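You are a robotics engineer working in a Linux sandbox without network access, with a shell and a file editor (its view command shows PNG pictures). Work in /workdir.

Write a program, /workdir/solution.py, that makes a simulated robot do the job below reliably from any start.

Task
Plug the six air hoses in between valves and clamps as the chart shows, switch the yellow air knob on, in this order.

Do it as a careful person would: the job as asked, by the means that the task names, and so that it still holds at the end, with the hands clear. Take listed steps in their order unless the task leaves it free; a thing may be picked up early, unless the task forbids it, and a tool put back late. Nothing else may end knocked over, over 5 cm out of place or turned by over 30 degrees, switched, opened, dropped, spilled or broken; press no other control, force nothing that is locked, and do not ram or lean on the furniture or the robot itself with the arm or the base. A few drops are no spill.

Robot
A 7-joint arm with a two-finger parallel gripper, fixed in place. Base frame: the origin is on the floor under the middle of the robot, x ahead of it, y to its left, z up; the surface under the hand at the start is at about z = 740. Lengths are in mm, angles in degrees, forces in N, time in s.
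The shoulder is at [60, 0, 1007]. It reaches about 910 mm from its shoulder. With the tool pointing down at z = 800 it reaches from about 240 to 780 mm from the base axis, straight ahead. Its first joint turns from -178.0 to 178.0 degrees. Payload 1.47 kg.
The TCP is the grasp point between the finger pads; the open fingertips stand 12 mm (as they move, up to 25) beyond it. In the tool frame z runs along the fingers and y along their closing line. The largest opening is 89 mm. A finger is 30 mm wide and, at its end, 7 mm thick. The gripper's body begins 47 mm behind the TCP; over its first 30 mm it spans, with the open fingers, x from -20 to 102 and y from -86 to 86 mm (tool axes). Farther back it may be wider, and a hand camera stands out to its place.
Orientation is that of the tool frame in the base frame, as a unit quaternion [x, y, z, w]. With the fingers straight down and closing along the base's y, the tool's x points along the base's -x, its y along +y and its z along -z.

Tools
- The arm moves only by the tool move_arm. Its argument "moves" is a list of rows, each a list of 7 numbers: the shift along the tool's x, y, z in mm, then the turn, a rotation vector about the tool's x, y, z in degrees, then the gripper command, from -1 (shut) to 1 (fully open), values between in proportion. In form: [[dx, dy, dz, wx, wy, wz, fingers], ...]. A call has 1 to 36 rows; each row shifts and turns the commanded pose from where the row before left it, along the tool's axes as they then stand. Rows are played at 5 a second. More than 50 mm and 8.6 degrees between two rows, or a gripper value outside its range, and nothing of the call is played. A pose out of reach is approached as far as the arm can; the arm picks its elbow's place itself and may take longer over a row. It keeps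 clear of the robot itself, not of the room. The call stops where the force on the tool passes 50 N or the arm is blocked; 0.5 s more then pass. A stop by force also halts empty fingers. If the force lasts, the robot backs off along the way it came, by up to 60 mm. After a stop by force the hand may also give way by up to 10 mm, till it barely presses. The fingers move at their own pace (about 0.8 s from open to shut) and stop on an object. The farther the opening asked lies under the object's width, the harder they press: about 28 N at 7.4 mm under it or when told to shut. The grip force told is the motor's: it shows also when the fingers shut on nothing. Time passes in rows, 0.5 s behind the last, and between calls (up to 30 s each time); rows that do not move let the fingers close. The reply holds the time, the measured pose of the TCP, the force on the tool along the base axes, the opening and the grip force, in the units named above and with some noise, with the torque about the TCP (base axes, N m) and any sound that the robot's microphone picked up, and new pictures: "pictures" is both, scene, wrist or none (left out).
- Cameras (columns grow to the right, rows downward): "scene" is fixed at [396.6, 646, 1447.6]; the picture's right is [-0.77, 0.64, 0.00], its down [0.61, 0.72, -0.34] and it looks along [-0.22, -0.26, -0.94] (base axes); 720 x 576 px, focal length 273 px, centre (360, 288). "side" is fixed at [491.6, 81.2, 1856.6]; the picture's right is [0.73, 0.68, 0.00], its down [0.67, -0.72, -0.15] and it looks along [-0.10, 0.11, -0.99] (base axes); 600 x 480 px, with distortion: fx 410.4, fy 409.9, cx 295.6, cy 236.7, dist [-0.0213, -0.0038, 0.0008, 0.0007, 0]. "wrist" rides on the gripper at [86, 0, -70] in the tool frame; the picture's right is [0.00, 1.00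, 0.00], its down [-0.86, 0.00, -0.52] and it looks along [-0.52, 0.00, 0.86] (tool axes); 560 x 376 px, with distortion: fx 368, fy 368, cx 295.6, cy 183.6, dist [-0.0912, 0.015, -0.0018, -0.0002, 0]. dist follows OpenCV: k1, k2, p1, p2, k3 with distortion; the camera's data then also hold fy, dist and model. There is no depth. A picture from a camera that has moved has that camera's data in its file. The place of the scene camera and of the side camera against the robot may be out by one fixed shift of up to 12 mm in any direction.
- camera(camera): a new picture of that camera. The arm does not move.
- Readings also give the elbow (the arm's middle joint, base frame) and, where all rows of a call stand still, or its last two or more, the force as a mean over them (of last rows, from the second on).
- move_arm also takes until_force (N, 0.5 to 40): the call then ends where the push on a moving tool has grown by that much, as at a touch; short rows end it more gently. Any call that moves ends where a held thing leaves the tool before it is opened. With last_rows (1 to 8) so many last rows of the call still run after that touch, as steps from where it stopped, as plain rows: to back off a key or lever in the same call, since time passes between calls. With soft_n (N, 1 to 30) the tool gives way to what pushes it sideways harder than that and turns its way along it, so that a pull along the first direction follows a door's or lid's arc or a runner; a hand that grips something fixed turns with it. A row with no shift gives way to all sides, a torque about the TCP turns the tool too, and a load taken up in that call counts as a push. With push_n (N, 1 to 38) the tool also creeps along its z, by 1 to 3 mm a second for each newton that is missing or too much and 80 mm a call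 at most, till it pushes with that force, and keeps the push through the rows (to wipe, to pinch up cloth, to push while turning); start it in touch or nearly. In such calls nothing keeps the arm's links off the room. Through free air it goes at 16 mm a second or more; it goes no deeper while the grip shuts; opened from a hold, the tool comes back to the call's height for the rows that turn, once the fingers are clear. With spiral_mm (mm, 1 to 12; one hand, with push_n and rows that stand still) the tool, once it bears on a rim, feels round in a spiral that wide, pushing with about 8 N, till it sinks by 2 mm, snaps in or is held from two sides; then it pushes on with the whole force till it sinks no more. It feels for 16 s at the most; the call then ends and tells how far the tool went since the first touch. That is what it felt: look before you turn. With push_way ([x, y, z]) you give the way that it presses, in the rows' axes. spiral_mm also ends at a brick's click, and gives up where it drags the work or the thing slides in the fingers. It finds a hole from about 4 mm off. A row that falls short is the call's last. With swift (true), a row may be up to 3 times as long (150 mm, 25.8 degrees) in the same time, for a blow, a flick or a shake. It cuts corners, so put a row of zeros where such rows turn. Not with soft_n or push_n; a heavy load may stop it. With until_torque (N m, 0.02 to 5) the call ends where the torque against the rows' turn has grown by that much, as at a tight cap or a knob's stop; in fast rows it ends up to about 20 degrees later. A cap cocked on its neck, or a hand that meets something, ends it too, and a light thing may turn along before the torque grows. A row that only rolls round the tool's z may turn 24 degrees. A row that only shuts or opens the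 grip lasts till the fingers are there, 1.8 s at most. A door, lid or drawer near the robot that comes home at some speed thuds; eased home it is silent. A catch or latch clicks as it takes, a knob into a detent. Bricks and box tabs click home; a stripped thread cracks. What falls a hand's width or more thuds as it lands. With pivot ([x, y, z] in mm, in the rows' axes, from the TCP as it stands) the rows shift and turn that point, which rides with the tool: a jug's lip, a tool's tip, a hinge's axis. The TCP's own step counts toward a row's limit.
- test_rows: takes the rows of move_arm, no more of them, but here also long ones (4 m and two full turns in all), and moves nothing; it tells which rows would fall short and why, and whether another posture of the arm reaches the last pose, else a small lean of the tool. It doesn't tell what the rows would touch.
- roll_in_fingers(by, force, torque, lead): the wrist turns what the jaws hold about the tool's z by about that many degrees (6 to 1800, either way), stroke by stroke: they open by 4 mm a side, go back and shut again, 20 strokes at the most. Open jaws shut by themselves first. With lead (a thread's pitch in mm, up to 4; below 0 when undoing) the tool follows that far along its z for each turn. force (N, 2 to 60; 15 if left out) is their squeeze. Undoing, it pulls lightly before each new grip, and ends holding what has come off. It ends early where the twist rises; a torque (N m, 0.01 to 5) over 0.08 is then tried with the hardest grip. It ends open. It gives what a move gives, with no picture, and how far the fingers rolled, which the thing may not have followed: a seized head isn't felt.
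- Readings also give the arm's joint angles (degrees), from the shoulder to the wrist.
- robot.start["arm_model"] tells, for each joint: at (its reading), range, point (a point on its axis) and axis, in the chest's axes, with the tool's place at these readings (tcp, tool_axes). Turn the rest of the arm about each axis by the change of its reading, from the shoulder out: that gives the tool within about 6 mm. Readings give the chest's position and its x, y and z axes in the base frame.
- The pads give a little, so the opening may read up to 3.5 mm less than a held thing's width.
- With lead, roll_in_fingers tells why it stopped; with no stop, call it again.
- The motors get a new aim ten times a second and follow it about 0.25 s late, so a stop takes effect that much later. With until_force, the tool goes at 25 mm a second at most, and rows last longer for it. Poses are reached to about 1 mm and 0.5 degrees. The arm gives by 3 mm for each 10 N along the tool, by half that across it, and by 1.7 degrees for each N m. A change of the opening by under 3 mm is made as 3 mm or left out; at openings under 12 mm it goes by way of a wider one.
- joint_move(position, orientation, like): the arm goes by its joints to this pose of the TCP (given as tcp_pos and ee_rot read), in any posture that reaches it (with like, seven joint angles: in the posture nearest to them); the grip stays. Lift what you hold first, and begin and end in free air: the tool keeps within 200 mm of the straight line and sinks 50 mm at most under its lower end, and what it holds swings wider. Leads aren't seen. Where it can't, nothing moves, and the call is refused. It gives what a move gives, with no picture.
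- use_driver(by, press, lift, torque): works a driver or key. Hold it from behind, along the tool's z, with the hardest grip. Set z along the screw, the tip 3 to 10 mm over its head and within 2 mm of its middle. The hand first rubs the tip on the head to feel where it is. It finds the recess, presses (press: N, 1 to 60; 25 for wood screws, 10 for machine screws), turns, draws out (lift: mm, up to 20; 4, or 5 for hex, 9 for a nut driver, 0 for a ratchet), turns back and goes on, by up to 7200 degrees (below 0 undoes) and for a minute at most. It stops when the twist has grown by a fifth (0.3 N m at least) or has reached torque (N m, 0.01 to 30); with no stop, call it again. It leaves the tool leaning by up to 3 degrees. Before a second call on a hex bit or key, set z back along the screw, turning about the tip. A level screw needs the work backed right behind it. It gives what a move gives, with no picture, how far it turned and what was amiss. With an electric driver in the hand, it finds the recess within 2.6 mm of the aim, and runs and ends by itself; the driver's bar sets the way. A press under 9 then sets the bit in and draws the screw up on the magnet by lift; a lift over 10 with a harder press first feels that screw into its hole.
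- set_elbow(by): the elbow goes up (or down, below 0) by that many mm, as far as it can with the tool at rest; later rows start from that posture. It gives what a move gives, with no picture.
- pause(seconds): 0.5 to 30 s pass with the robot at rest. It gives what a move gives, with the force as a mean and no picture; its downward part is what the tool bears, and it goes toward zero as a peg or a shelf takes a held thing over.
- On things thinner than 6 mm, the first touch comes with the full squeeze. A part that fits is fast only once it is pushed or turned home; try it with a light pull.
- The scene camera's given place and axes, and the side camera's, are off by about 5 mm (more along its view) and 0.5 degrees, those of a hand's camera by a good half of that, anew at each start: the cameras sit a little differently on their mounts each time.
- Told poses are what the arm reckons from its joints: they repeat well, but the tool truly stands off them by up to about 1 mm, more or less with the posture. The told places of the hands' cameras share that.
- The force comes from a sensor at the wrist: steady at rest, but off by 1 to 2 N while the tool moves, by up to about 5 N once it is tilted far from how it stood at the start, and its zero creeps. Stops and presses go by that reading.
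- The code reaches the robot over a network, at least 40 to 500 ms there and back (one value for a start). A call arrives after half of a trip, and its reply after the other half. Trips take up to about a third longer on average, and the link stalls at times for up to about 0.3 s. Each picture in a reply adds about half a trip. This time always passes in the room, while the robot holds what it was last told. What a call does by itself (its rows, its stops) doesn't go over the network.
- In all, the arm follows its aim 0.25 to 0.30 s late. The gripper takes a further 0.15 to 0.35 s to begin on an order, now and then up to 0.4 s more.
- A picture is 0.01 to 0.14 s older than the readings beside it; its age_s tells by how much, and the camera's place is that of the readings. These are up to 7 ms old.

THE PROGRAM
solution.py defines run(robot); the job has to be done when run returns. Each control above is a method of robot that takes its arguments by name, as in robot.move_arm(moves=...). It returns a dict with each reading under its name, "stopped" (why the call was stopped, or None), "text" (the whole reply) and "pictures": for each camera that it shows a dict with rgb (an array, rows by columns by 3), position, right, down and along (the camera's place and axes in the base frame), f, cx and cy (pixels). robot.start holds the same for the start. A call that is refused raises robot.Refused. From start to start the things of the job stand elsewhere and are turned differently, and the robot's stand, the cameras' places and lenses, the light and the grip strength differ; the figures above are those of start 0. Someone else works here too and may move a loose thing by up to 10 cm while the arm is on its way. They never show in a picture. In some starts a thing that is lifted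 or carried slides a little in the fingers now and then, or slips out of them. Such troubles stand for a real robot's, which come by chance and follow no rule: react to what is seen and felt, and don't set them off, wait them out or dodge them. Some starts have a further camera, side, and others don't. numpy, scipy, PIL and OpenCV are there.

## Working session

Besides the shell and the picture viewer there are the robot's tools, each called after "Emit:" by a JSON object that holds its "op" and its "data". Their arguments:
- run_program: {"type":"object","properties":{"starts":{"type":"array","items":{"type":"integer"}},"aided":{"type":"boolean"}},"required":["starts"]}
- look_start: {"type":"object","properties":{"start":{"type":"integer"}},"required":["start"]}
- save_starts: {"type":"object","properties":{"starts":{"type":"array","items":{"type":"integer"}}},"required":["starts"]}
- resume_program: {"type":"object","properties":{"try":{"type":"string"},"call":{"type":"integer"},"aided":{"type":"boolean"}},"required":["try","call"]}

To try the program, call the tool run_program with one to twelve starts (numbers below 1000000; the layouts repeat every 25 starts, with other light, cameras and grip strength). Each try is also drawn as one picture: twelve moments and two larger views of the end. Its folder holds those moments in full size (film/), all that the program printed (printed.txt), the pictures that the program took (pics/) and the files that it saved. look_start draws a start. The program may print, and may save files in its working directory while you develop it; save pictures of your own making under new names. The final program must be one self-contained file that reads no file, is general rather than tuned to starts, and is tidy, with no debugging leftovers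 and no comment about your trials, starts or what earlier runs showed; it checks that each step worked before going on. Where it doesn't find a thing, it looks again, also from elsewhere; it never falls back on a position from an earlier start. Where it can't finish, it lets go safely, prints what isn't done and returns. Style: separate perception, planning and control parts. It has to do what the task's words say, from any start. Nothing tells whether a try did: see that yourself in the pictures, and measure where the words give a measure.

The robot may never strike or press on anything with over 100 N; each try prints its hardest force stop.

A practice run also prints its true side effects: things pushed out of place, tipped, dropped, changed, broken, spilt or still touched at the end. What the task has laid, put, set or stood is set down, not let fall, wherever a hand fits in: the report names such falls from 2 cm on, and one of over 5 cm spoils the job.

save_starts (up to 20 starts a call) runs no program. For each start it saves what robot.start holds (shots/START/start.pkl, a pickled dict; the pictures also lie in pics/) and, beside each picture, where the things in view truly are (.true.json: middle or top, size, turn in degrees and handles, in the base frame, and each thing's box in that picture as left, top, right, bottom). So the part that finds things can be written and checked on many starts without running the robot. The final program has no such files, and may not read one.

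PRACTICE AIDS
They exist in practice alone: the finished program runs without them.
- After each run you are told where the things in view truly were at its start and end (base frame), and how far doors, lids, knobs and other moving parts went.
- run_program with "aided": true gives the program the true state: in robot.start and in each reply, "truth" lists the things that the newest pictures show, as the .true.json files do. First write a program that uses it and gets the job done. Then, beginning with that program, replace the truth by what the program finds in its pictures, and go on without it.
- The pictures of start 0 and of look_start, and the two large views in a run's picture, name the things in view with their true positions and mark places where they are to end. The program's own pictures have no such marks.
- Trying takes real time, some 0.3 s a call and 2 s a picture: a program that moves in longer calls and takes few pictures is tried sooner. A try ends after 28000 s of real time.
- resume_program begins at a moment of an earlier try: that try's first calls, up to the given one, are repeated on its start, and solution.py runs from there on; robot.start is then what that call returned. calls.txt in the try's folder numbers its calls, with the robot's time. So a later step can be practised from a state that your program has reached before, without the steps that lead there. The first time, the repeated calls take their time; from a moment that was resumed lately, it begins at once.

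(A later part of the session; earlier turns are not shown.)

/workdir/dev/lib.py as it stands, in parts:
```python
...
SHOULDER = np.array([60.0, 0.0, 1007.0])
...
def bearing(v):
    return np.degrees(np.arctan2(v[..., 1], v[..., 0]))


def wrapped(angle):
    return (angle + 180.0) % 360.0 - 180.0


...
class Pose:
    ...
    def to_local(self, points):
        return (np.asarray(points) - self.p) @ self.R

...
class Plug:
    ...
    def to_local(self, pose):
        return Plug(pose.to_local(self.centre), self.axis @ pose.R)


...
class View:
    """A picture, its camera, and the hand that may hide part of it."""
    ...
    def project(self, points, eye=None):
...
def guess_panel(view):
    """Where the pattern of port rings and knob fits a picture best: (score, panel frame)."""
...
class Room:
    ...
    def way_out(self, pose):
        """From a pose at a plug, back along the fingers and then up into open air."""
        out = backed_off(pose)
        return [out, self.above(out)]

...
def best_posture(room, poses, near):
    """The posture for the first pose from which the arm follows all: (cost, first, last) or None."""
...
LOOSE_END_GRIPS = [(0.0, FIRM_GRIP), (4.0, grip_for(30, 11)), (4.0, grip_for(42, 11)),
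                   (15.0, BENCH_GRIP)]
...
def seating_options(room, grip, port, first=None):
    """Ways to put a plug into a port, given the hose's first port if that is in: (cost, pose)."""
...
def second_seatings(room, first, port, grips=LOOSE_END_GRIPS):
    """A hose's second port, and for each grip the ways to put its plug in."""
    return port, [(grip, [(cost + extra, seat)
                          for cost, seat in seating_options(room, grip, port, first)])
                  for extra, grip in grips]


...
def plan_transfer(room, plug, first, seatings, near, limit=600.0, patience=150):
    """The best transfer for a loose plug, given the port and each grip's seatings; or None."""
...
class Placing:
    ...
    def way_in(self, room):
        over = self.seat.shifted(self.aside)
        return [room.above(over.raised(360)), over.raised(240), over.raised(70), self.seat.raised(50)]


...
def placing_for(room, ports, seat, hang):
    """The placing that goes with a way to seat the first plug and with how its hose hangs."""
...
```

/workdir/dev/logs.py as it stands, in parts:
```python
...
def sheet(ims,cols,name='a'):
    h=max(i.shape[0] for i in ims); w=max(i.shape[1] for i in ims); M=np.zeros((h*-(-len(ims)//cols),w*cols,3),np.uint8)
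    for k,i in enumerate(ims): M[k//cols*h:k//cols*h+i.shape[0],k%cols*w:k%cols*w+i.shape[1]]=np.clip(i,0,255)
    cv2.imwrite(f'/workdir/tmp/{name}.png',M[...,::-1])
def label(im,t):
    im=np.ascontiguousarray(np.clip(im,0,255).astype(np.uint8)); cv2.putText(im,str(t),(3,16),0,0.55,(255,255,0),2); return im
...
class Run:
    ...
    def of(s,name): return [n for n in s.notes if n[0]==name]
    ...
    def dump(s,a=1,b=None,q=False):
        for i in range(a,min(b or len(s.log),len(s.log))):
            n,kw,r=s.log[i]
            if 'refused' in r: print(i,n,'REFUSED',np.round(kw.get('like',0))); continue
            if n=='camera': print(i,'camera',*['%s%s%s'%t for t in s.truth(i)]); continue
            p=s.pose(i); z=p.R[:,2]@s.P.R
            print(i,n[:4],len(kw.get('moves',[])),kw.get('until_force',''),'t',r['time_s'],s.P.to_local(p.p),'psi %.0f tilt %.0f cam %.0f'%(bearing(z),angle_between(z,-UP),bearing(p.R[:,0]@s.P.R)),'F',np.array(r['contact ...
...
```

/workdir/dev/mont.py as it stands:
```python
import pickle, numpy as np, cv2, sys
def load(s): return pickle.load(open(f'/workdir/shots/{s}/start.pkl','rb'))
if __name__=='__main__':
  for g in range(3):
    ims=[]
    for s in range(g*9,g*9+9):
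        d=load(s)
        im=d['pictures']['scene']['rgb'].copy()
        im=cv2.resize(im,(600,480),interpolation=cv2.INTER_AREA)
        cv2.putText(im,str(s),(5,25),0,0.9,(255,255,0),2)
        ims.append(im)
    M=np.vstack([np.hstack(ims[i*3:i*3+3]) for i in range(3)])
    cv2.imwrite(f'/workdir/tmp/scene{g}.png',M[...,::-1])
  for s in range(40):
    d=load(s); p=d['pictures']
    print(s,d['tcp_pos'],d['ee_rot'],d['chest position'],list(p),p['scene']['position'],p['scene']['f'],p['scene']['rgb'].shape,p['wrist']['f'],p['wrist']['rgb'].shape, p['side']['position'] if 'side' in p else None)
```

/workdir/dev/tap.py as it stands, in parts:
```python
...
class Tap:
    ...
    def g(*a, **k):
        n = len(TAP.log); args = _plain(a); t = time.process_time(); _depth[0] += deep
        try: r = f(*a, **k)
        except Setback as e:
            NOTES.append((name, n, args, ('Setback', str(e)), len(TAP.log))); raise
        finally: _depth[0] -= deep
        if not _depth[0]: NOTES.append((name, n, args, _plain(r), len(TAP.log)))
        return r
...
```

Emit:
{"op": "run_program", "data": {"starts": [20,21,23,24,1,3,4,5], "aided": true}}

```text
start 20: the program ran to its end; ended at 1376 s after 610 calls; force stops 0; side effects: none; picture: runs/033_start20/film.png
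truly, at the start (base frame, mm): blue air hose middle [349.0, 126.0, 744.0]; blue hose plug middle [318.0, 15.0, 748.0], turned -127.0 degrees; blue hose plug middle [370.0, 12.0, 748.0], turned -48.0 degrees; blue air hose middle [493.0, 163.0, 744.0]; blue hose plug middle [428.0, 62.0, 748.0], turned -157.0 degrees; blue hose plug middle [477.0, 52.0, 748.0], turned -150.0 degrees; blue air hose middle [617.0, 199.0, 746.0]; blue hose plug middle [559.0, 103.0, 748.0], turned 58.0 degrees; blue hose plug middle [595.0, 94.0, 750.0], turned 100.0 degrees; red air hose middle [317.0, -566.0, 744.0]; red hose plug middle [335.0, -451.0, 748.0], turned -66.0 degrees; red hose plug middle [383.0, -471.0, 748.0], turned -152.0 degrees; red air hose middle [463.0, -590.0, 744.0]; red hose plug middle [453.0, -473.0, 748.0], turned -78.0 degrees; red hose plug middle [484.0, -482.0, 748.0], turned -44.0 degrees; red air hose middle [583.0, -608.0, 746.0]
truly, at the end (base frame, mm): blue air hose middle [475.0, -160.0, 904.0]; blue hose plug middle [500.0, -88.0, 797.0], turned -135.0 degrees; blue hose plug middle [435.0, -200.0, 799.0], turned -68.0 degrees; blue air hose middle [478.0, -181.0, 909.0]; blue hose plug middle [435.0, -152.0, 800.0], turned 166.0 degrees; blue hose plug middle [500.0, -200.0, 797.0], turned 65.0 degrees; blue air hose middle [489.0, -274.0, 901.0]; blue hose plug middle [500.0, -312.0, 797.0], turned -16.0 degrees; blue hose plug middle [435.0, -248.0, 799.0], turned -23.0 degrees; red air hose middle [485.0, -279.0, 897.0]; red hose plug middle [398.0, -248.0, 799.0], turned -89.0 degrees; red hose plug middle [570.0, -312.0, 797.0], turned -24.0 degrees; red air hose middle [492.0, -170.0, 902.0]; red hose plug middle [570.0, -200.0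, 797.0], turned -132.0 degrees; red hose plug middle [397.0, -152.0, 799.0], turned 38.0 degrees; red air hose middle [478.0, -141.0, 899.0]
Setback at the blue hose 2-A: the arm fell short
Setback at the red hose 1-B: the fingers came down on something
Setback at the red hose 1-B: the fingers came down on something
REFUSED joint_move it found no way there; nothing moved
Done: six hoses are plugged in and the air is on.
real 2167 cpu 138 robot 1375 calls 611

start 21: the program ran to its end; ended at 1245 s after 564 calls; force stops 0; side effects: none; picture: runs/033_start21/film.png
truly, at the start (base frame, mm): blue air hose middle [113.0, 501.0, 744.0]; blue hose plug middle [207.0, 433.0, 748.0], turned -44.0 degrees; blue hose plug middle [228.0, 480.0, 748.0], turned 23.0 degrees; blue air hose middle [245.0, 655.0, 746.0]; blue hose plug middle [254.0, 544.0, 748.0], turned 12.0 degrees; blue hose plug middle [271.0, 545.0, 749.0], turned 16.0 degrees; blue air hose middle [275.0, 694.0, 745.0]; blue hose plug middle [349.0, 607.0, 748.0], turned -114.0 degrees; blue hose plug middle [373.0, 635.0, 748.0], turned -132.0 degrees; red air hose middle [654.0, -9.0, 744.0]; red hose plug middle [573.0, 74.0, 748.0], turned -13.0 degrees; red hose plug middle [617.0, 101.0, 748.0], turned -99.0 degrees; red air hose middle [780.0, 109.0, 745.0]; red hose plug middle [669.0, 145.0, 748.0], turned -117.0 degrees; red hose plug middle [692.0, 181.0, 748.0], turned -103.0 degrees; red air hose middle [807.0, 149.0, 746.0]
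truly, at the end (base frame, mm): blue air hose middle [491.0, 405.0, 898.0]; blue hose plug middle [530.0, 389.0, 797.0], turned -157.0 degrees; blue hose plug middle [451.0, 377.0, 799.0], turned 74.0 degrees; blue air hose middle [574.0, 326.0, 902.0]; blue hose plug middle [609.0, 310.0, 797.0], turned 33.0 degrees; blue hose plug middle [519.0, 309.0, 799.0], turned 29.0 degrees; blue air hose middle [486.0, 413.0, 907.0]; blue hose plug middle [451.0, 468.0, 797.0], turned -39.0 degrees; blue hose plug middle [484.0, 343.0, 799.0], turned 14.0 degrees; red air hose middle [508.0, 396.0, 899.0]; red hose plug middle [424.0, 350.0, 799.0], turned -122.0 degrees; red hose plug middle [579.0, 439.0, 797.0], turned -141.0 degrees; red air hose middle [472.0, 420.0, 897.0]; red hose plug middle [458.0, 316.0, 799.0], turned -44.0 degrees; red hose plug middle [500.0, 517.0, 797.0], turned -88.0 degrees; red air hose middle [576.0, 322.0, 896.0]
REFUSED joint_move it found no way there; nothing moved
REFUSED joint_move it found no way there; nothing moved
REFUSED joint_move it found no way there; nothing moved
Done: six hoses are plugged in and the air is on.
real 1996 cpu 109 robot 1245 calls 565

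start 23: the program ran to its end; ended at 1282 s after 566 calls; force stops 0; side effects: none; picture: runs/033_start23/film.png
truly, at the start (base frame, mm): blue air hose middle [128.0, 463.0, 746.0]; blue hose plug middle [154.0, 352.0, 748.0], turned 23.0 degrees; blue hose plug middle [191.0, 366.0, 749.0], turned 28.0 degrees; blue air hose middle [133.0, 513.0, 745.0]; blue hose plug middle [244.0, 486.0, 748.0], turned -81.0 degrees; blue hose plug middle [246.0, 523.0, 748.0], turned -97.0 degrees; blue air hose middle [259.0, 662.0, 744.0]; blue hose plug middle [292.0, 551.0, 748.0], turned -95.0 degrees; blue hose plug middle [337.0, 576.0, 748.0], turned -16.0 degrees; red air hose middle [546.0, -67.0, 744.0]; red hose plug middle [505.0, 42.0, 748.0], turned -57.0 degrees; red hose plug middle [556.0, 49.0, 748.0], turned -132.0 degrees; red air hose middle [653.0, -7.0, 744.0]; red hose plug middle [600.0, 96.0, 748.0], turned -30.0 degrees; red hose plug middle [651.0, 108.0, 748.0], turned -116.0 degrees; red air hose middle [772.0, 104.0, 744.0]
truly, at the end (base frame, mm): blue air hose middle [505.0, 257.0, 902.0]; blue hose plug middle [539.0, 239.0, 797.0], turned 26.0 degrees; blue hose plug middle [448.0, 238.0, 799.0], turned -18.0 degrees; blue air hose middle [402.0, 341.0, 896.0]; blue hose plug middle [413.0, 272.0, 800.0], turned 77.0 degrees; blue hose plug middle [380.0, 397.0, 797.0], turned 30.0 degrees; blue air hose middle [428.0, 339.0, 905.0]; blue hose plug middle [380.0, 306.0, 800.0], turned -155.0 degrees; blue hose plug middle [460.0, 318.0, 797.0], turned 78.0 degrees; red air hose middle [450.0, 310.0, 897.0]; red hose plug middle [353.0, 279.0, 800.0], turned -91.0 degrees; red hose plug middle [509.0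, 367.0, 797.0], turned 93.0 degrees; red air hose middle [402.0, 349.0, 898.0]; red hose plug middle [387.0, 246.0, 799.0], turned -46.0 degrees; red hose plug middle [430.0, 446.0, 798.0], turned -79.0 degrees; red air hose middle [504.0, 250.0, 895.0]
Setback at the blue hose 2-A: the arm fell short
Done: six hoses are plugged in and the air is on.
real 2059 cpu 89 robot 1282 calls 567

start 24: the program ran to its end; ended at 1157 s after 517 calls; force stops 0; side effects: none; picture: runs/033_start24/film.png
truly, at the start (base frame, mm): blue air hose middle [161.0, 527.0, 744.0]; blue hose plug middle [239.0, 441.0, 748.0], turned -69.0 degrees; blue hose plug middle [269.0, 484.0, 748.0], turned 10.0 degrees; blue air hose middle [210.0, 599.0, 744.0]; blue hose plug middle [296.0, 522.0, 748.0], turned -64.0 degrees; blue hose plug middle [321.0, 567.0, 748.0], turned 15.0 degrees; blue air hose middle [295.0, 725.0, 744.0]; blue hose plug middle [353.0, 625.0, 748.0], turned -81.0 degrees; blue hose plug middle [391.0, 661.0, 748.0], turned -2.0 degrees; red air hose middle [647.0, -2.0, 744.0]; red hose plug middle [580.0, 92.0, 748.0], turned -22.0 degrees; red hose plug middle [628.0, 112.0, 748.0], turned -108.0 degrees; red air hose middle [749.0, 116.0, 744.0]; red hose plug middle [651.0, 175.0, 748.0], turned 9.0 degrees; red hose plug middle [685.0, 214.0, 748.0], turned -64.0 degrees; red air hose middle [811.0, 173.0, 744.0]
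truly, at the end (base frame, mm): blue air hose middle [494.0, 396.0, 902.0]; blue hose plug middle [530.0, 389.0, 797.0], turned -173.0 degrees; blue hose plug middle [451.0, 377.0, 799.0], turned 73.0 degrees; blue air hose middle [478.0, 407.0, 908.0]; blue hose plug middle [451.0, 468.0, 797.0], turned -43.0 degrees; blue hose plug middle [484.0, 343.0, 799.0], turned -8.0 degrees; blue air hose middle [577.0, 328.0, 901.0]; blue hose plug middle [609.0, 310.0, 797.0], turned 30.0 degrees; blue hose plug middle [518.0, 309.0, 799.0], turned -20.0 degrees; red air hose middle [506.0, 392.0, 901.0]; red hose plug middle [424.0, 350.0, 799.0], turned -120.0 degrees; red hose plug middle [580.0, 438.0, 797.0], turned -156.0 degrees; red air hose middle [576.0, 322.0, 897.0]; red hose plug middle [492.0, 282.0, 799.0], turned -44.0 degrees; red hose plug middle [659.0, 359.0, 797.0], turned 1.0 degrees; red air hose middle [467.0, 417.0, 896.0]
REFUSED joint_move it found no way there; nothing moved
Done: six hoses are plugged in and the air is on.
real 1910 cpu 103 robot 1157 calls 518

start 1: the program ran to its end; ended at 645 s after 288 calls; force stops 0; side effects: none; picture: runs/033_start1/film.png
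truly, at the start (base frame, mm): blue air hose middle [55.0, 512.0, 744.0]; blue hose plug middle [91.0, 402.0, 748.0], turned -93.0 degrees; blue hose plug middle [136.0, 429.0, 748.0], turned -14.0 degrees; blue air hose middle [145.0, 606.0, 744.0]; blue hose plug middle [173.0, 494.0, 748.0], turned -98.0 degrees; blue hose plug middle [219.0, 517.0, 748.0], turned -19.0 degrees; blue air hose middle [217.0, 671.0, 744.0]; blue hose plug middle [254.0, 561.0, 748.0], turned -93.0 degrees; blue hose plug middle [298.0, 588.0, 748.0], turned -14.0 degrees; red air hose middle [625.0, 5.0, 744.0]; red hose plug middle [513.0, 27.0, 748.0], turned 29.0 degrees; red hose plug middle [532.0, 75.0, 748.0], turned -44.0 degrees; red air hose middle [680.0, 84.0, 744.0]; red hose plug middle [575.0, 136.0, 748.0], turned -13.0 degrees; red hose plug middle [610.0, 175.0, 748.0], turned -90.0 degrees; red air hose middle [767.0, 155.0, 744.0]
truly, at the end (base frame, mm): blue air hose middle [387.0, 355.0, 910.0]; blue hose plug middle [345.0, 342.0, 799.0], turned -150.0 degrees; blue hose plug middle [424.0, 354.0, 797.0], turned 62.0 degrees; blue air hose middle [368.0, 366.0, 903.0]; blue hose plug middle [378.0, 308.0, 800.0], turned 127.0 degrees; blue hose plug middle [345.0, 432.0, 797.0], turned 25.0 degrees; blue air hose middle [217.0, 671.0, 744.0]; blue hose plug middle [254.0, 561.0, 748.0], turned -85.0 degrees; blue hose plug middle [298.0, 588.0, 748.0], turned -17.0 degrees; red air hose middle [410.0, 344.0, 900.0]; red hose plug middle [318.0, 315.0, 799.0], turned -93.0 degrees; red hose plug middle [474.0, 403.0, 798.0], turned 59.0 degrees; red air hose middle [679.0, 84.0, 744.0]; red hose plug middle [575.0, 137.0, 748.0], turned -20.0 degrees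; red hose plug middle [610.0, 175.0, 748.0], turned -66.0 degrees; red air hose middle [767.0, 155.0, 744.0]
Setback at the red hose 2-A: the ports cannot be reached
Setback at the red hose 2-A: the ports cannot be reached
Setback at the red hose 2-A: the ports cannot be reached
Setback at the red hose 2-A: the ports cannot be reached
Setback at the red hose 2-A: the ports cannot be reached
Setback at the red hose 2-A: the ports cannot be reached
Setback at the red hose 2-A: the ports cannot be reached
Setback at the red hose 2-A: the ports cannot be reached
Setback at the red hose 2-A: the ports cannot be reached
Setback at the red hose 2-A: the ports cannot be reached
Setback at the red hose 2-A: the ports cannot be reached
Setback at the red hose 2-A: the ports cannot be reached
Setback at the red hose 2-A: the ports cannot be reached
Setback at the red hose 2-A: the ports cannot be reached
Gave up, as the ports cannot be reached. Not done: the red hose 2-A, the blue hose 3-C, the red hose 3-C, the air knob.
real 1082 cpu 69 robot 645 calls 289

start 3: the program ran to its end; ended at 1172 s after 511 calls; force stops 0; side effects: none; picture: runs/033_start3/film.png
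truly, at the start (base frame, mm): blue air hose middle [157.0, 427.0, 744.0]; blue hose plug middle [196.0, 319.0, 748.0], turned -92.0 degrees; blue hose plug middle [240.0, 347.0, 748.0], turned -13.0 degrees; blue air hose middle [239.0, 529.0, 744.0]; blue hose plug middle [275.0, 419.0, 748.0], turned -94.0 degrees; blue hose plug middle [319.0, 445.0, 748.0], turned -15.0 degrees; blue air hose middle [277.0, 620.0, 744.0]; blue hose plug middle [328.0, 516.0, 748.0], turned -86.0 degrees; blue hose plug middle [368.0, 549.0, 748.0], turned -7.0 degrees; red air hose middle [651.0, -67.0, 744.0]; red hose plug middle [555.0, -2.0, 748.0], turned -1.0 degrees; red hose plug middle [593.0, 33.0, 748.0], turned -88.0 degrees; red air hose middle [721.0, -23.0, 749.0]; red hose plug middle [645.0, 53.0, 750.0], turned -167.0 degrees; red hose plug middle [688.0, 83.0, 749.0], turned -160.0 degrees; red air hose middle [736.0, 51.0, 747.0]
truly, at the end (base frame, mm): blue air hose middle [448.0, 301.0, 906.0]; blue hose plug middle [416.0, 362.0, 797.0], turned -73.0 degrees; blue hose plug middle [449.0, 237.0, 799.0], turned -23.0 degrees; blue air hose middle [434.0, 300.0, 901.0]; blue hose plug middle [415.0, 271.0, 799.0], turned -149.0 degrees; blue hose plug middle [495.0, 283.0, 797.0], turned 108.0 degrees; blue air hose middle [540.0, 221.0, 902.0]; blue hose plug middle [574.0, 204.0, 798.0], turned 28.0 degrees; blue hose plug middle [483.0, 203.0, 800.0], turned 8.0 degrees; red air hose middle [484.0, 273.0, 898.0]; red hose plug middle [389.0, 244.0, 799.0], turned -91.0 degrees; red hose plug middle [544.0, 332.0, 798.0], turned 102.0 degrees; red air hose middle [432.0, 317.0, 891.0]; red hose plug middle [465.0, 412.0, 797.0], turned -58.0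 degrees; red hose plug middle [422.0, 210.0, 800.0], turned 136.0 degrees; red air hose middle [540.0, 215.0, 895.0]
REFUSED joint_move it found no way there; nothing moved
REFUSED joint_move it found no way there; nothing moved
Done: six hoses are plugged in and the air is on.
real 1828 cpu 80 robot 1172 calls 512

start 4: the program ran to its end; ended at 1475 s after 648 calls; force stops 0; side effects: none; picture: runs/033_start4/film.png
truly, at the start (base frame, mm): blue air hose middle [153.0, 482.0, 744.0]; blue hose plug middle [228.0, 393.0, 748.0], turned -85.0 degrees; blue hose plug middle [258.0, 434.0, 748.0], turned 29.0 degrees; blue air hose middle [243.0, 510.0, 744.0]; blue hose plug middle [330.0, 432.0, 748.0], turned -66.0 degrees; blue hose plug middle [354.0, 479.0, 748.0], turned 19.0 degrees; blue air hose middle [267.0, 591.0, 744.0]; blue hose plug middle [370.0, 538.0, 748.0], turned -37.0 degrees; blue hose plug middle [382.0, 588.0, 748.0], turned 26.0 degrees; red air hose middle [658.0, -44.0, 746.0]; red hose plug middle [559.0, 20.0, 748.0], turned -122.0 degrees; red hose plug middle [600.0, 55.0, 749.0], turned -155.0 degrees; red air hose middle [725.0, -21.0, 746.0]; red hose plug middle [680.0, 86.0, 748.0], turned -10.0 degrees; red hose plug middle [730.0, 95.0, 748.0], turned -1.0 degrees; red air hose middle [815.0, 119.0, 744.0]
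truly, at the end (base frame, mm): blue air hose middle [572.0, 254.0, 902.0]; blue hose plug middle [609.0, 239.0, 797.0], turned 31.0 degrees; blue hose plug middle [519.0, 238.0, 799.0], turned 23.0 degrees; blue air hose middle [505.0, 332.0, 902.0]; blue hose plug middle [530.0, 319.0, 797.0], turned 5.0 degrees; blue hose plug middle [451.0, 306.0, 799.0], turned 72.0 degrees; blue air hose middle [490.0, 345.0, 904.0]; blue hose plug middle [451.0, 397.0, 797.0], turned -66.0 degrees; blue hose plug middle [484.0, 272.0, 799.0], turned -33.0 degrees; red air hose middle [574.0, 250.0, 894.0]; red hose plug middle [492.0, 212.0, 800.0], turned -49.0 degrees; red hose plug middle [659.0, 288.0, 797.0], turned -4.0 degrees; red air hose middle [504.0, 325.0, 899.0]; red hose plug middle [579.0, 367.0, 797.0], turned 176.0 degrees; red hose plug middle [424.0, 280.0, 799.0], turned 145.0 degrees; red air hose middle [473.0, 348.0, 895.0]
Setback at the blue hose 2-A: the arm was stopped: stopped in row 5: the held thing left the tool; the commanded pose is now the measured one
REFUSED joint_move it found no way there; nothing moved
Setback at the red hose 2-A: the loose plug stands where it cannot be taken
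Done: six hoses are plugged in and the air is on.
real 2357 cpu 122 robot 1474 calls 649

start 5: the program ran to its end; ended at 1258 s after 534 calls; force stops 0; side effects: none; picture: runs/033_start5/film.png
truly, at the start (base frame, mm): blue air hose middle [52.0, 543.0, 744.0]; blue hose plug middle [139.0, 467.0, 748.0], turned -63.0 degrees; blue hose plug middle [164.0, 512.0, 748.0], turned 16.0 degrees; blue air hose middle [150.0, 652.0, 744.0]; blue hose plug middle [214.0, 555.0, 748.0], turned -79.0 degrees; blue hose plug middle [250.0, 592.0, 748.0], turned 0.0 degrees; blue air hose middle [243.0, 724.0, 744.0]; blue hose plug middle [283.0, 615.0, 748.0], turned -92.0 degrees; blue hose plug middle [326.0, 643.0, 748.0], turned -13.0 degrees; red air hose middle [527.0, 3.0, 744.0]; red hose plug middle [477.0, 108.0, 748.0], turned -137.0 degrees; red hose plug middle [528.0, 119.0, 748.0], turned -147.0 degrees; red air hose middle [693.0, 146.0, 744.0]; red hose plug middle [588.0, 196.0, 748.0], turned 8.0 degrees; red hose plug middle [620.0, 236.0, 748.0], turned -79.0 degrees; red air hose middle [755.0, 262.0, 744.0]
truly, at the end (base frame, mm): blue air hose middle [392.0, 437.0, 905.0]; blue hose plug middle [345.0, 412.0, 800.0], turned -164.0 degrees; blue hose plug middle [424.0, 424.0, 797.0], turned 177.0 degrees; blue air hose middle [373.0, 445.0, 898.0]; blue hose plug middle [378.0, 378.0, 800.0], turned 102.0 degrees; blue hose plug middle [345.0, 503.0, 797.0], turned 31.0 degrees; blue air hose middle [470.0, 361.0, 903.0]; blue hose plug middle [503.0, 345.0, 797.0], turned 32.0 degrees; blue hose plug middle [412.0, 344.0, 800.0], turned -24.0 degrees; red air hose middle [399.0, 419.0, 895.0]; red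 hose plug middle [473.0, 473.0, 797.0], turned 143.0 degrees; red hose plug middle [318.0, 386.0, 800.0], turned 136.0 degrees; red air hose middle [364.0, 452.0, 894.0]; red hose plug middle [352.0, 352.0, 799.0], turned -48.0 degrees; red hose plug middle [394.0, 552.0, 797.0], turned -52.0 degrees; red air hose middle [468.0, 355.0, 895.0]
Done: six hoses are plugged in and the air is on.
real 2048 cpu 91 robot 1257 calls 535
```

```bash
cd /workdir/dev; cat > t36.py <<'EOF'
from logs import *
import sys
def psi(room,p): return wrapped(bearing(p.R[:,2]@room.panel.R))
r=Run(sys.argv[1]); n=r.of('plan_placings')[int(sys.argv[2])]; room,ports,grip,hangs,near=n[2]; print(ports,r.P.to_local(SHOULDER),r.P.to_local(room.cameras),np.round(near))
for order in (ports,ports[::-1]):
    sec=second_seatings(room,*order,LOOSE_END_GRIPS[:1]); print(order,'seconds',[(round(c),round(psi(room,s))) for c,s in sec[1][0][1] if c<400])
    for cost,seat in seating_options(room,grip,order[0]):
        for key in hangs:
            pl=placing_for(room,order,seat,hangs[key])
            if pl.cost+cost<400:
                path=pl.way_in(room)+[seat]+room.way_out(seat); f=best_posture(room,path,near)
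                print('  ',key,'psi',round(psi(room,seat)),round(cost),round(pl.cost),f and round(f[0]),r.P.to_local(pl.landing.centre).round(),end=' ')
                if f:
                    for pat in (30,150):
                        rest=plan_transfer(room,pl.landing,order[0],sec,f[2],600,pat); print('|',rest and (round(rest.cost),np.round(np.array(rest.yaws)-bearing(r.P.R[:,0]))),end='')
                print()
EOF
python3 t36.py 033_start1 3
```

```text
(('2', 'red'), ('A', 'red')) [-474.6    7.2 1007.9] [[  -6.5  247.3 1287.7]
 [ 109.   -70.5 1843.3]] [-2. 34. 40. 75. 14. 85. 81.]
(('2', 'red'), ('A', 'red')) seconds []
   1 psi 0 7 232 92 [-46. -69. 773.] | None| None
   1 psi 15 5 219 115 [-29. -61. 773.] | None| None
   -1 psi 15 5 337 110 [-65.  73. 773.] | None| None
   1 psi 30 16 221 42 [-15. -48. 773.] | None| None
   -1 psi 30 16 214 44 [-84.  72. 773.] | None| None
   1 psi 45 3 240 18 [ -4. -32. 773.] | None| None
   -1 psi 45 3 159 22 [-102.   66.  773.] | None| None
   1 psi 60 1 235 15 [ -1. -18. 773.] | None| None
   -1 psi 60 1 124 17 [-118.   55.  773.] | None| None
   -1 psi 75 0 93 15 [-131.   36.  763.] | None| None
   -1 psi 90 0 55 14 [-139.   24.  763.] | None| None
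   1 psi -15 47 228 85 [-69. -71. 773.] | None| None
(('A', 'red'), ('2', 'red')) seconds [(5, 0), (4, 15), (22, 30), (0, 45), (2, 60), (0, 75), (2, 90), (207, -30), (93, -15)]
   1 psi -90 20 343 None [ 34.  88. 773.] 
   -1 psi -90 20 204 None [169.  85. 773.] 
```

```bash
cd /workdir/dev; cat > t37.py <<'EOF'
from logs import *
import sys
for name in sys.argv[1:]:
    r=Run(name)
    for n in r.notes:
        if n[0] in('plug_in_first','plug_in_second','replug','switch_on') and isinstance(n[3],tuple):
            print(name,n[0],n[1],n[4],n[3][1][:50]); r.dump(n[4]-4,n[4],True)
            kw=r.log[n[4]-1][1]
    del r
EOF
python3 t37.py 033_start20 033_start23
```

```text
033_start20 plug_in_second 110 120 the arm fell short
116 join 0  t 250.4 [-198.2   83.6 1025.2] psi 20 tilt 11 cam -160 F [-0.4  0.5 -0.3] gap 27.9   [-85 -65  27 148  35  94  90]
117 camera b[ 33. 112. 797.]0 b[-22. 145. 773.]5 b[-32.  48. 800.]0 b[ 33.   0. 797.]0
118 join 0  t 255.2 [ -81.9  116.7 1050.4] psi 26 tilt 43 cam -146 F [-1.3  1.9 -1.4] gap 27.9   [-84 -60  29 151  68  91  76]
119 move 9  t 257.4 [-80.9 116.6 889.6] psi 26 tilt 43 cam -146 F [-1.1  1.9 -1.4] gap 27.9   [-84 -50  50 167  89  73  56]
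033_start20 plug_in_first 160 167 the fingers came down on something
163 move 1  t 362.6 [ -15.4 -281.8  830.9] psi 0 tilt 0 cam -100 F [ 0.2 -0.2  0.1] gap 24.9   [-22  44 -38  86  30  60  32]
164 camera b[ 33. 112. 797.]0 b[-32.   0. 799.]1 b[-32.  48. 800.]1 b[ 33.   0. 797.]0
165 move 2  t 364.0 [ -14.5 -280.4  781.3] psi -48 tilt 0 cam -97 F [ 0.1 -0.   0.7] gap 24.9   [-24  48 -35  88  32  54  28]
166 move 10 3 t 366.2 [ -16.2 -280.5  771.1] psi 132 tilt 0 cam -97 F [-0.5  0.2  0.6] gap 24.9  stopped in row 7: the force on the tool changed by as much a [-24  49 -35  88  32  54  27]
033_start20 plug_in_first 169 176 the fingers came down on something
172 move 1  t 378.9 [ -16.  -280.8  831.4] psi 175 tilt 0 cam -100 F [-0.1  0.1 -0.3] gap 24.9   [-26  42 -33  87  25  59  35]
173 camera b[ 33. 112. 797.]0 b[-32.   0. 799.]1 b[-32.  48. 800.]1 b[ 33.   0. 797.]0
174 move 2  t 380.3 [ -15.8 -280.4  781.3] psi -48 tilt 0 cam -96 F [0.1 0.1 0.4] gap 24.9   [-27  46 -30  88  27  53  30]
175 move 10 3 t 382.3 [ -15.4 -280.3  771.2] psi -22 tilt 0 cam -96 F [-0.3  0.1  0.7] gap 24.9  stopped in row 7: the force on the tool changed by as much a [-28  47 -30  88  28  52  30]
033_start23 plug_in_second 159 175 the arm fell short
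171 move 1  t 362.2 [ 73.5 192.9 789.5] psi -91 tilt 40 cam 89 F [-0.  -0.4  0.1] gap 14.3   [ 70  45   2  85 -38  75 -43]
172 move 30 6 t 379.3 [-71.9  21.4 877.4] psi 31 tilt 36 cam -149 F [ 0.3 -0.4  0.1] gap 14.3   [ 107  -99  -84  154  -92   65 -175]
173 move 31  t 380.6 [-71.5  20.7 898.4] psi 32 tilt 36 cam -149 F [-0.1 -0.3 -0.2] gap 14.3   [ 110 -106  -79  153  -90   73 -175]
174 move 36 3 t 383.9 [-49.7  47.5 881.9] psi 11 tilt 36 cam -168 F [-1.5 -0.2  1.4] gap 14.3  stopped in row 13: the force on the tool changed by as much  [ 117  -92  -82  155 -106   66 -141]
```

```bash
cd /workdir/dev; python3 - <<'EOF'
from logs import *
from mont import load
ims=[]
for s in range(25):
    try: st=load(s)
    except Exception as e: continue
    pics=st['pictures']
    if 'side' not in pics: continue
    v=View(pics['side']); c=np.array(pics['scene']['position']); p=v.project(c[None])[0]
    P=max((guess_panel(View(x)) for x in pics.values()),key=lambda g:g[0])[1]
    print(s,P.to_local(c).round(),p.round(),end=' | ')
    if 20<p[0]<v.size[0]-20 and 20<p[1]<v.size[1]-20:
        im=np.ascontiguousarray(np.clip(v.rgb,0,255).astype(np.uint8)); cv2.circle(im,tuple(p.astype(int).tolist()),30,(0,255,0),1); ims.append(label(im,s))
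sheet(ims[:4],2)
EOF
```

```text
0 [ 177.  323. 1448.] [ 558. -104.] | 1 [  -7.  251. 1287.] [541. 215.] | 2 [-182.  407. 1449.] [ 21. 304.] | 3 [-675. -580. 1299.] [ 863. 1042.] | 4 [-864. -464. 1457.] [-1000. -1000.] | 5 [-733. -734. 1453.] [1073. -174.] | 6 [-694. -633. 1293.] [327. 974.] | 7 [ 175.  222. 1448.] [268. 314.] | 8 [-586. -633. 1295.] [774. 929.] | 9 [-130.  362. 1447.] [-48. 297.] | 10 [ 114.  266. 1448.] [ 304. -176.] | 11 [-765. -401. 1454.] [-105. -363.] | 12 [  96.  344. 1288.] [462.  67.] | 13 [-865. -410. 1456.] [-1000. -1000.] | 14 [-177.  524. 1450.] [ 65. 526.] | 15 [-737. -691. 1453.] [-1000. -1000.] | 16 [ -79.  464. 1449.] [ 169. -167.] | 17 [-243. -476. 1291.] [ 25. -68.] | 18 [-577. -477. 1451.] [-1000. -1000.] | 19 [ 111.  120. 1288.] [258. 336.] | 20 [-410.  684. 1452.] [ -35. -249.] | 21 [-823. -419. 1452.] [-1000. -1000.] | 22 [-734. -731. 1297.] [ 212. -326.] | 23 [ 226.  279. 1448.] [ -83. -265.] | 24 [-781. -634. 1295.] [948. 117.] | 
```

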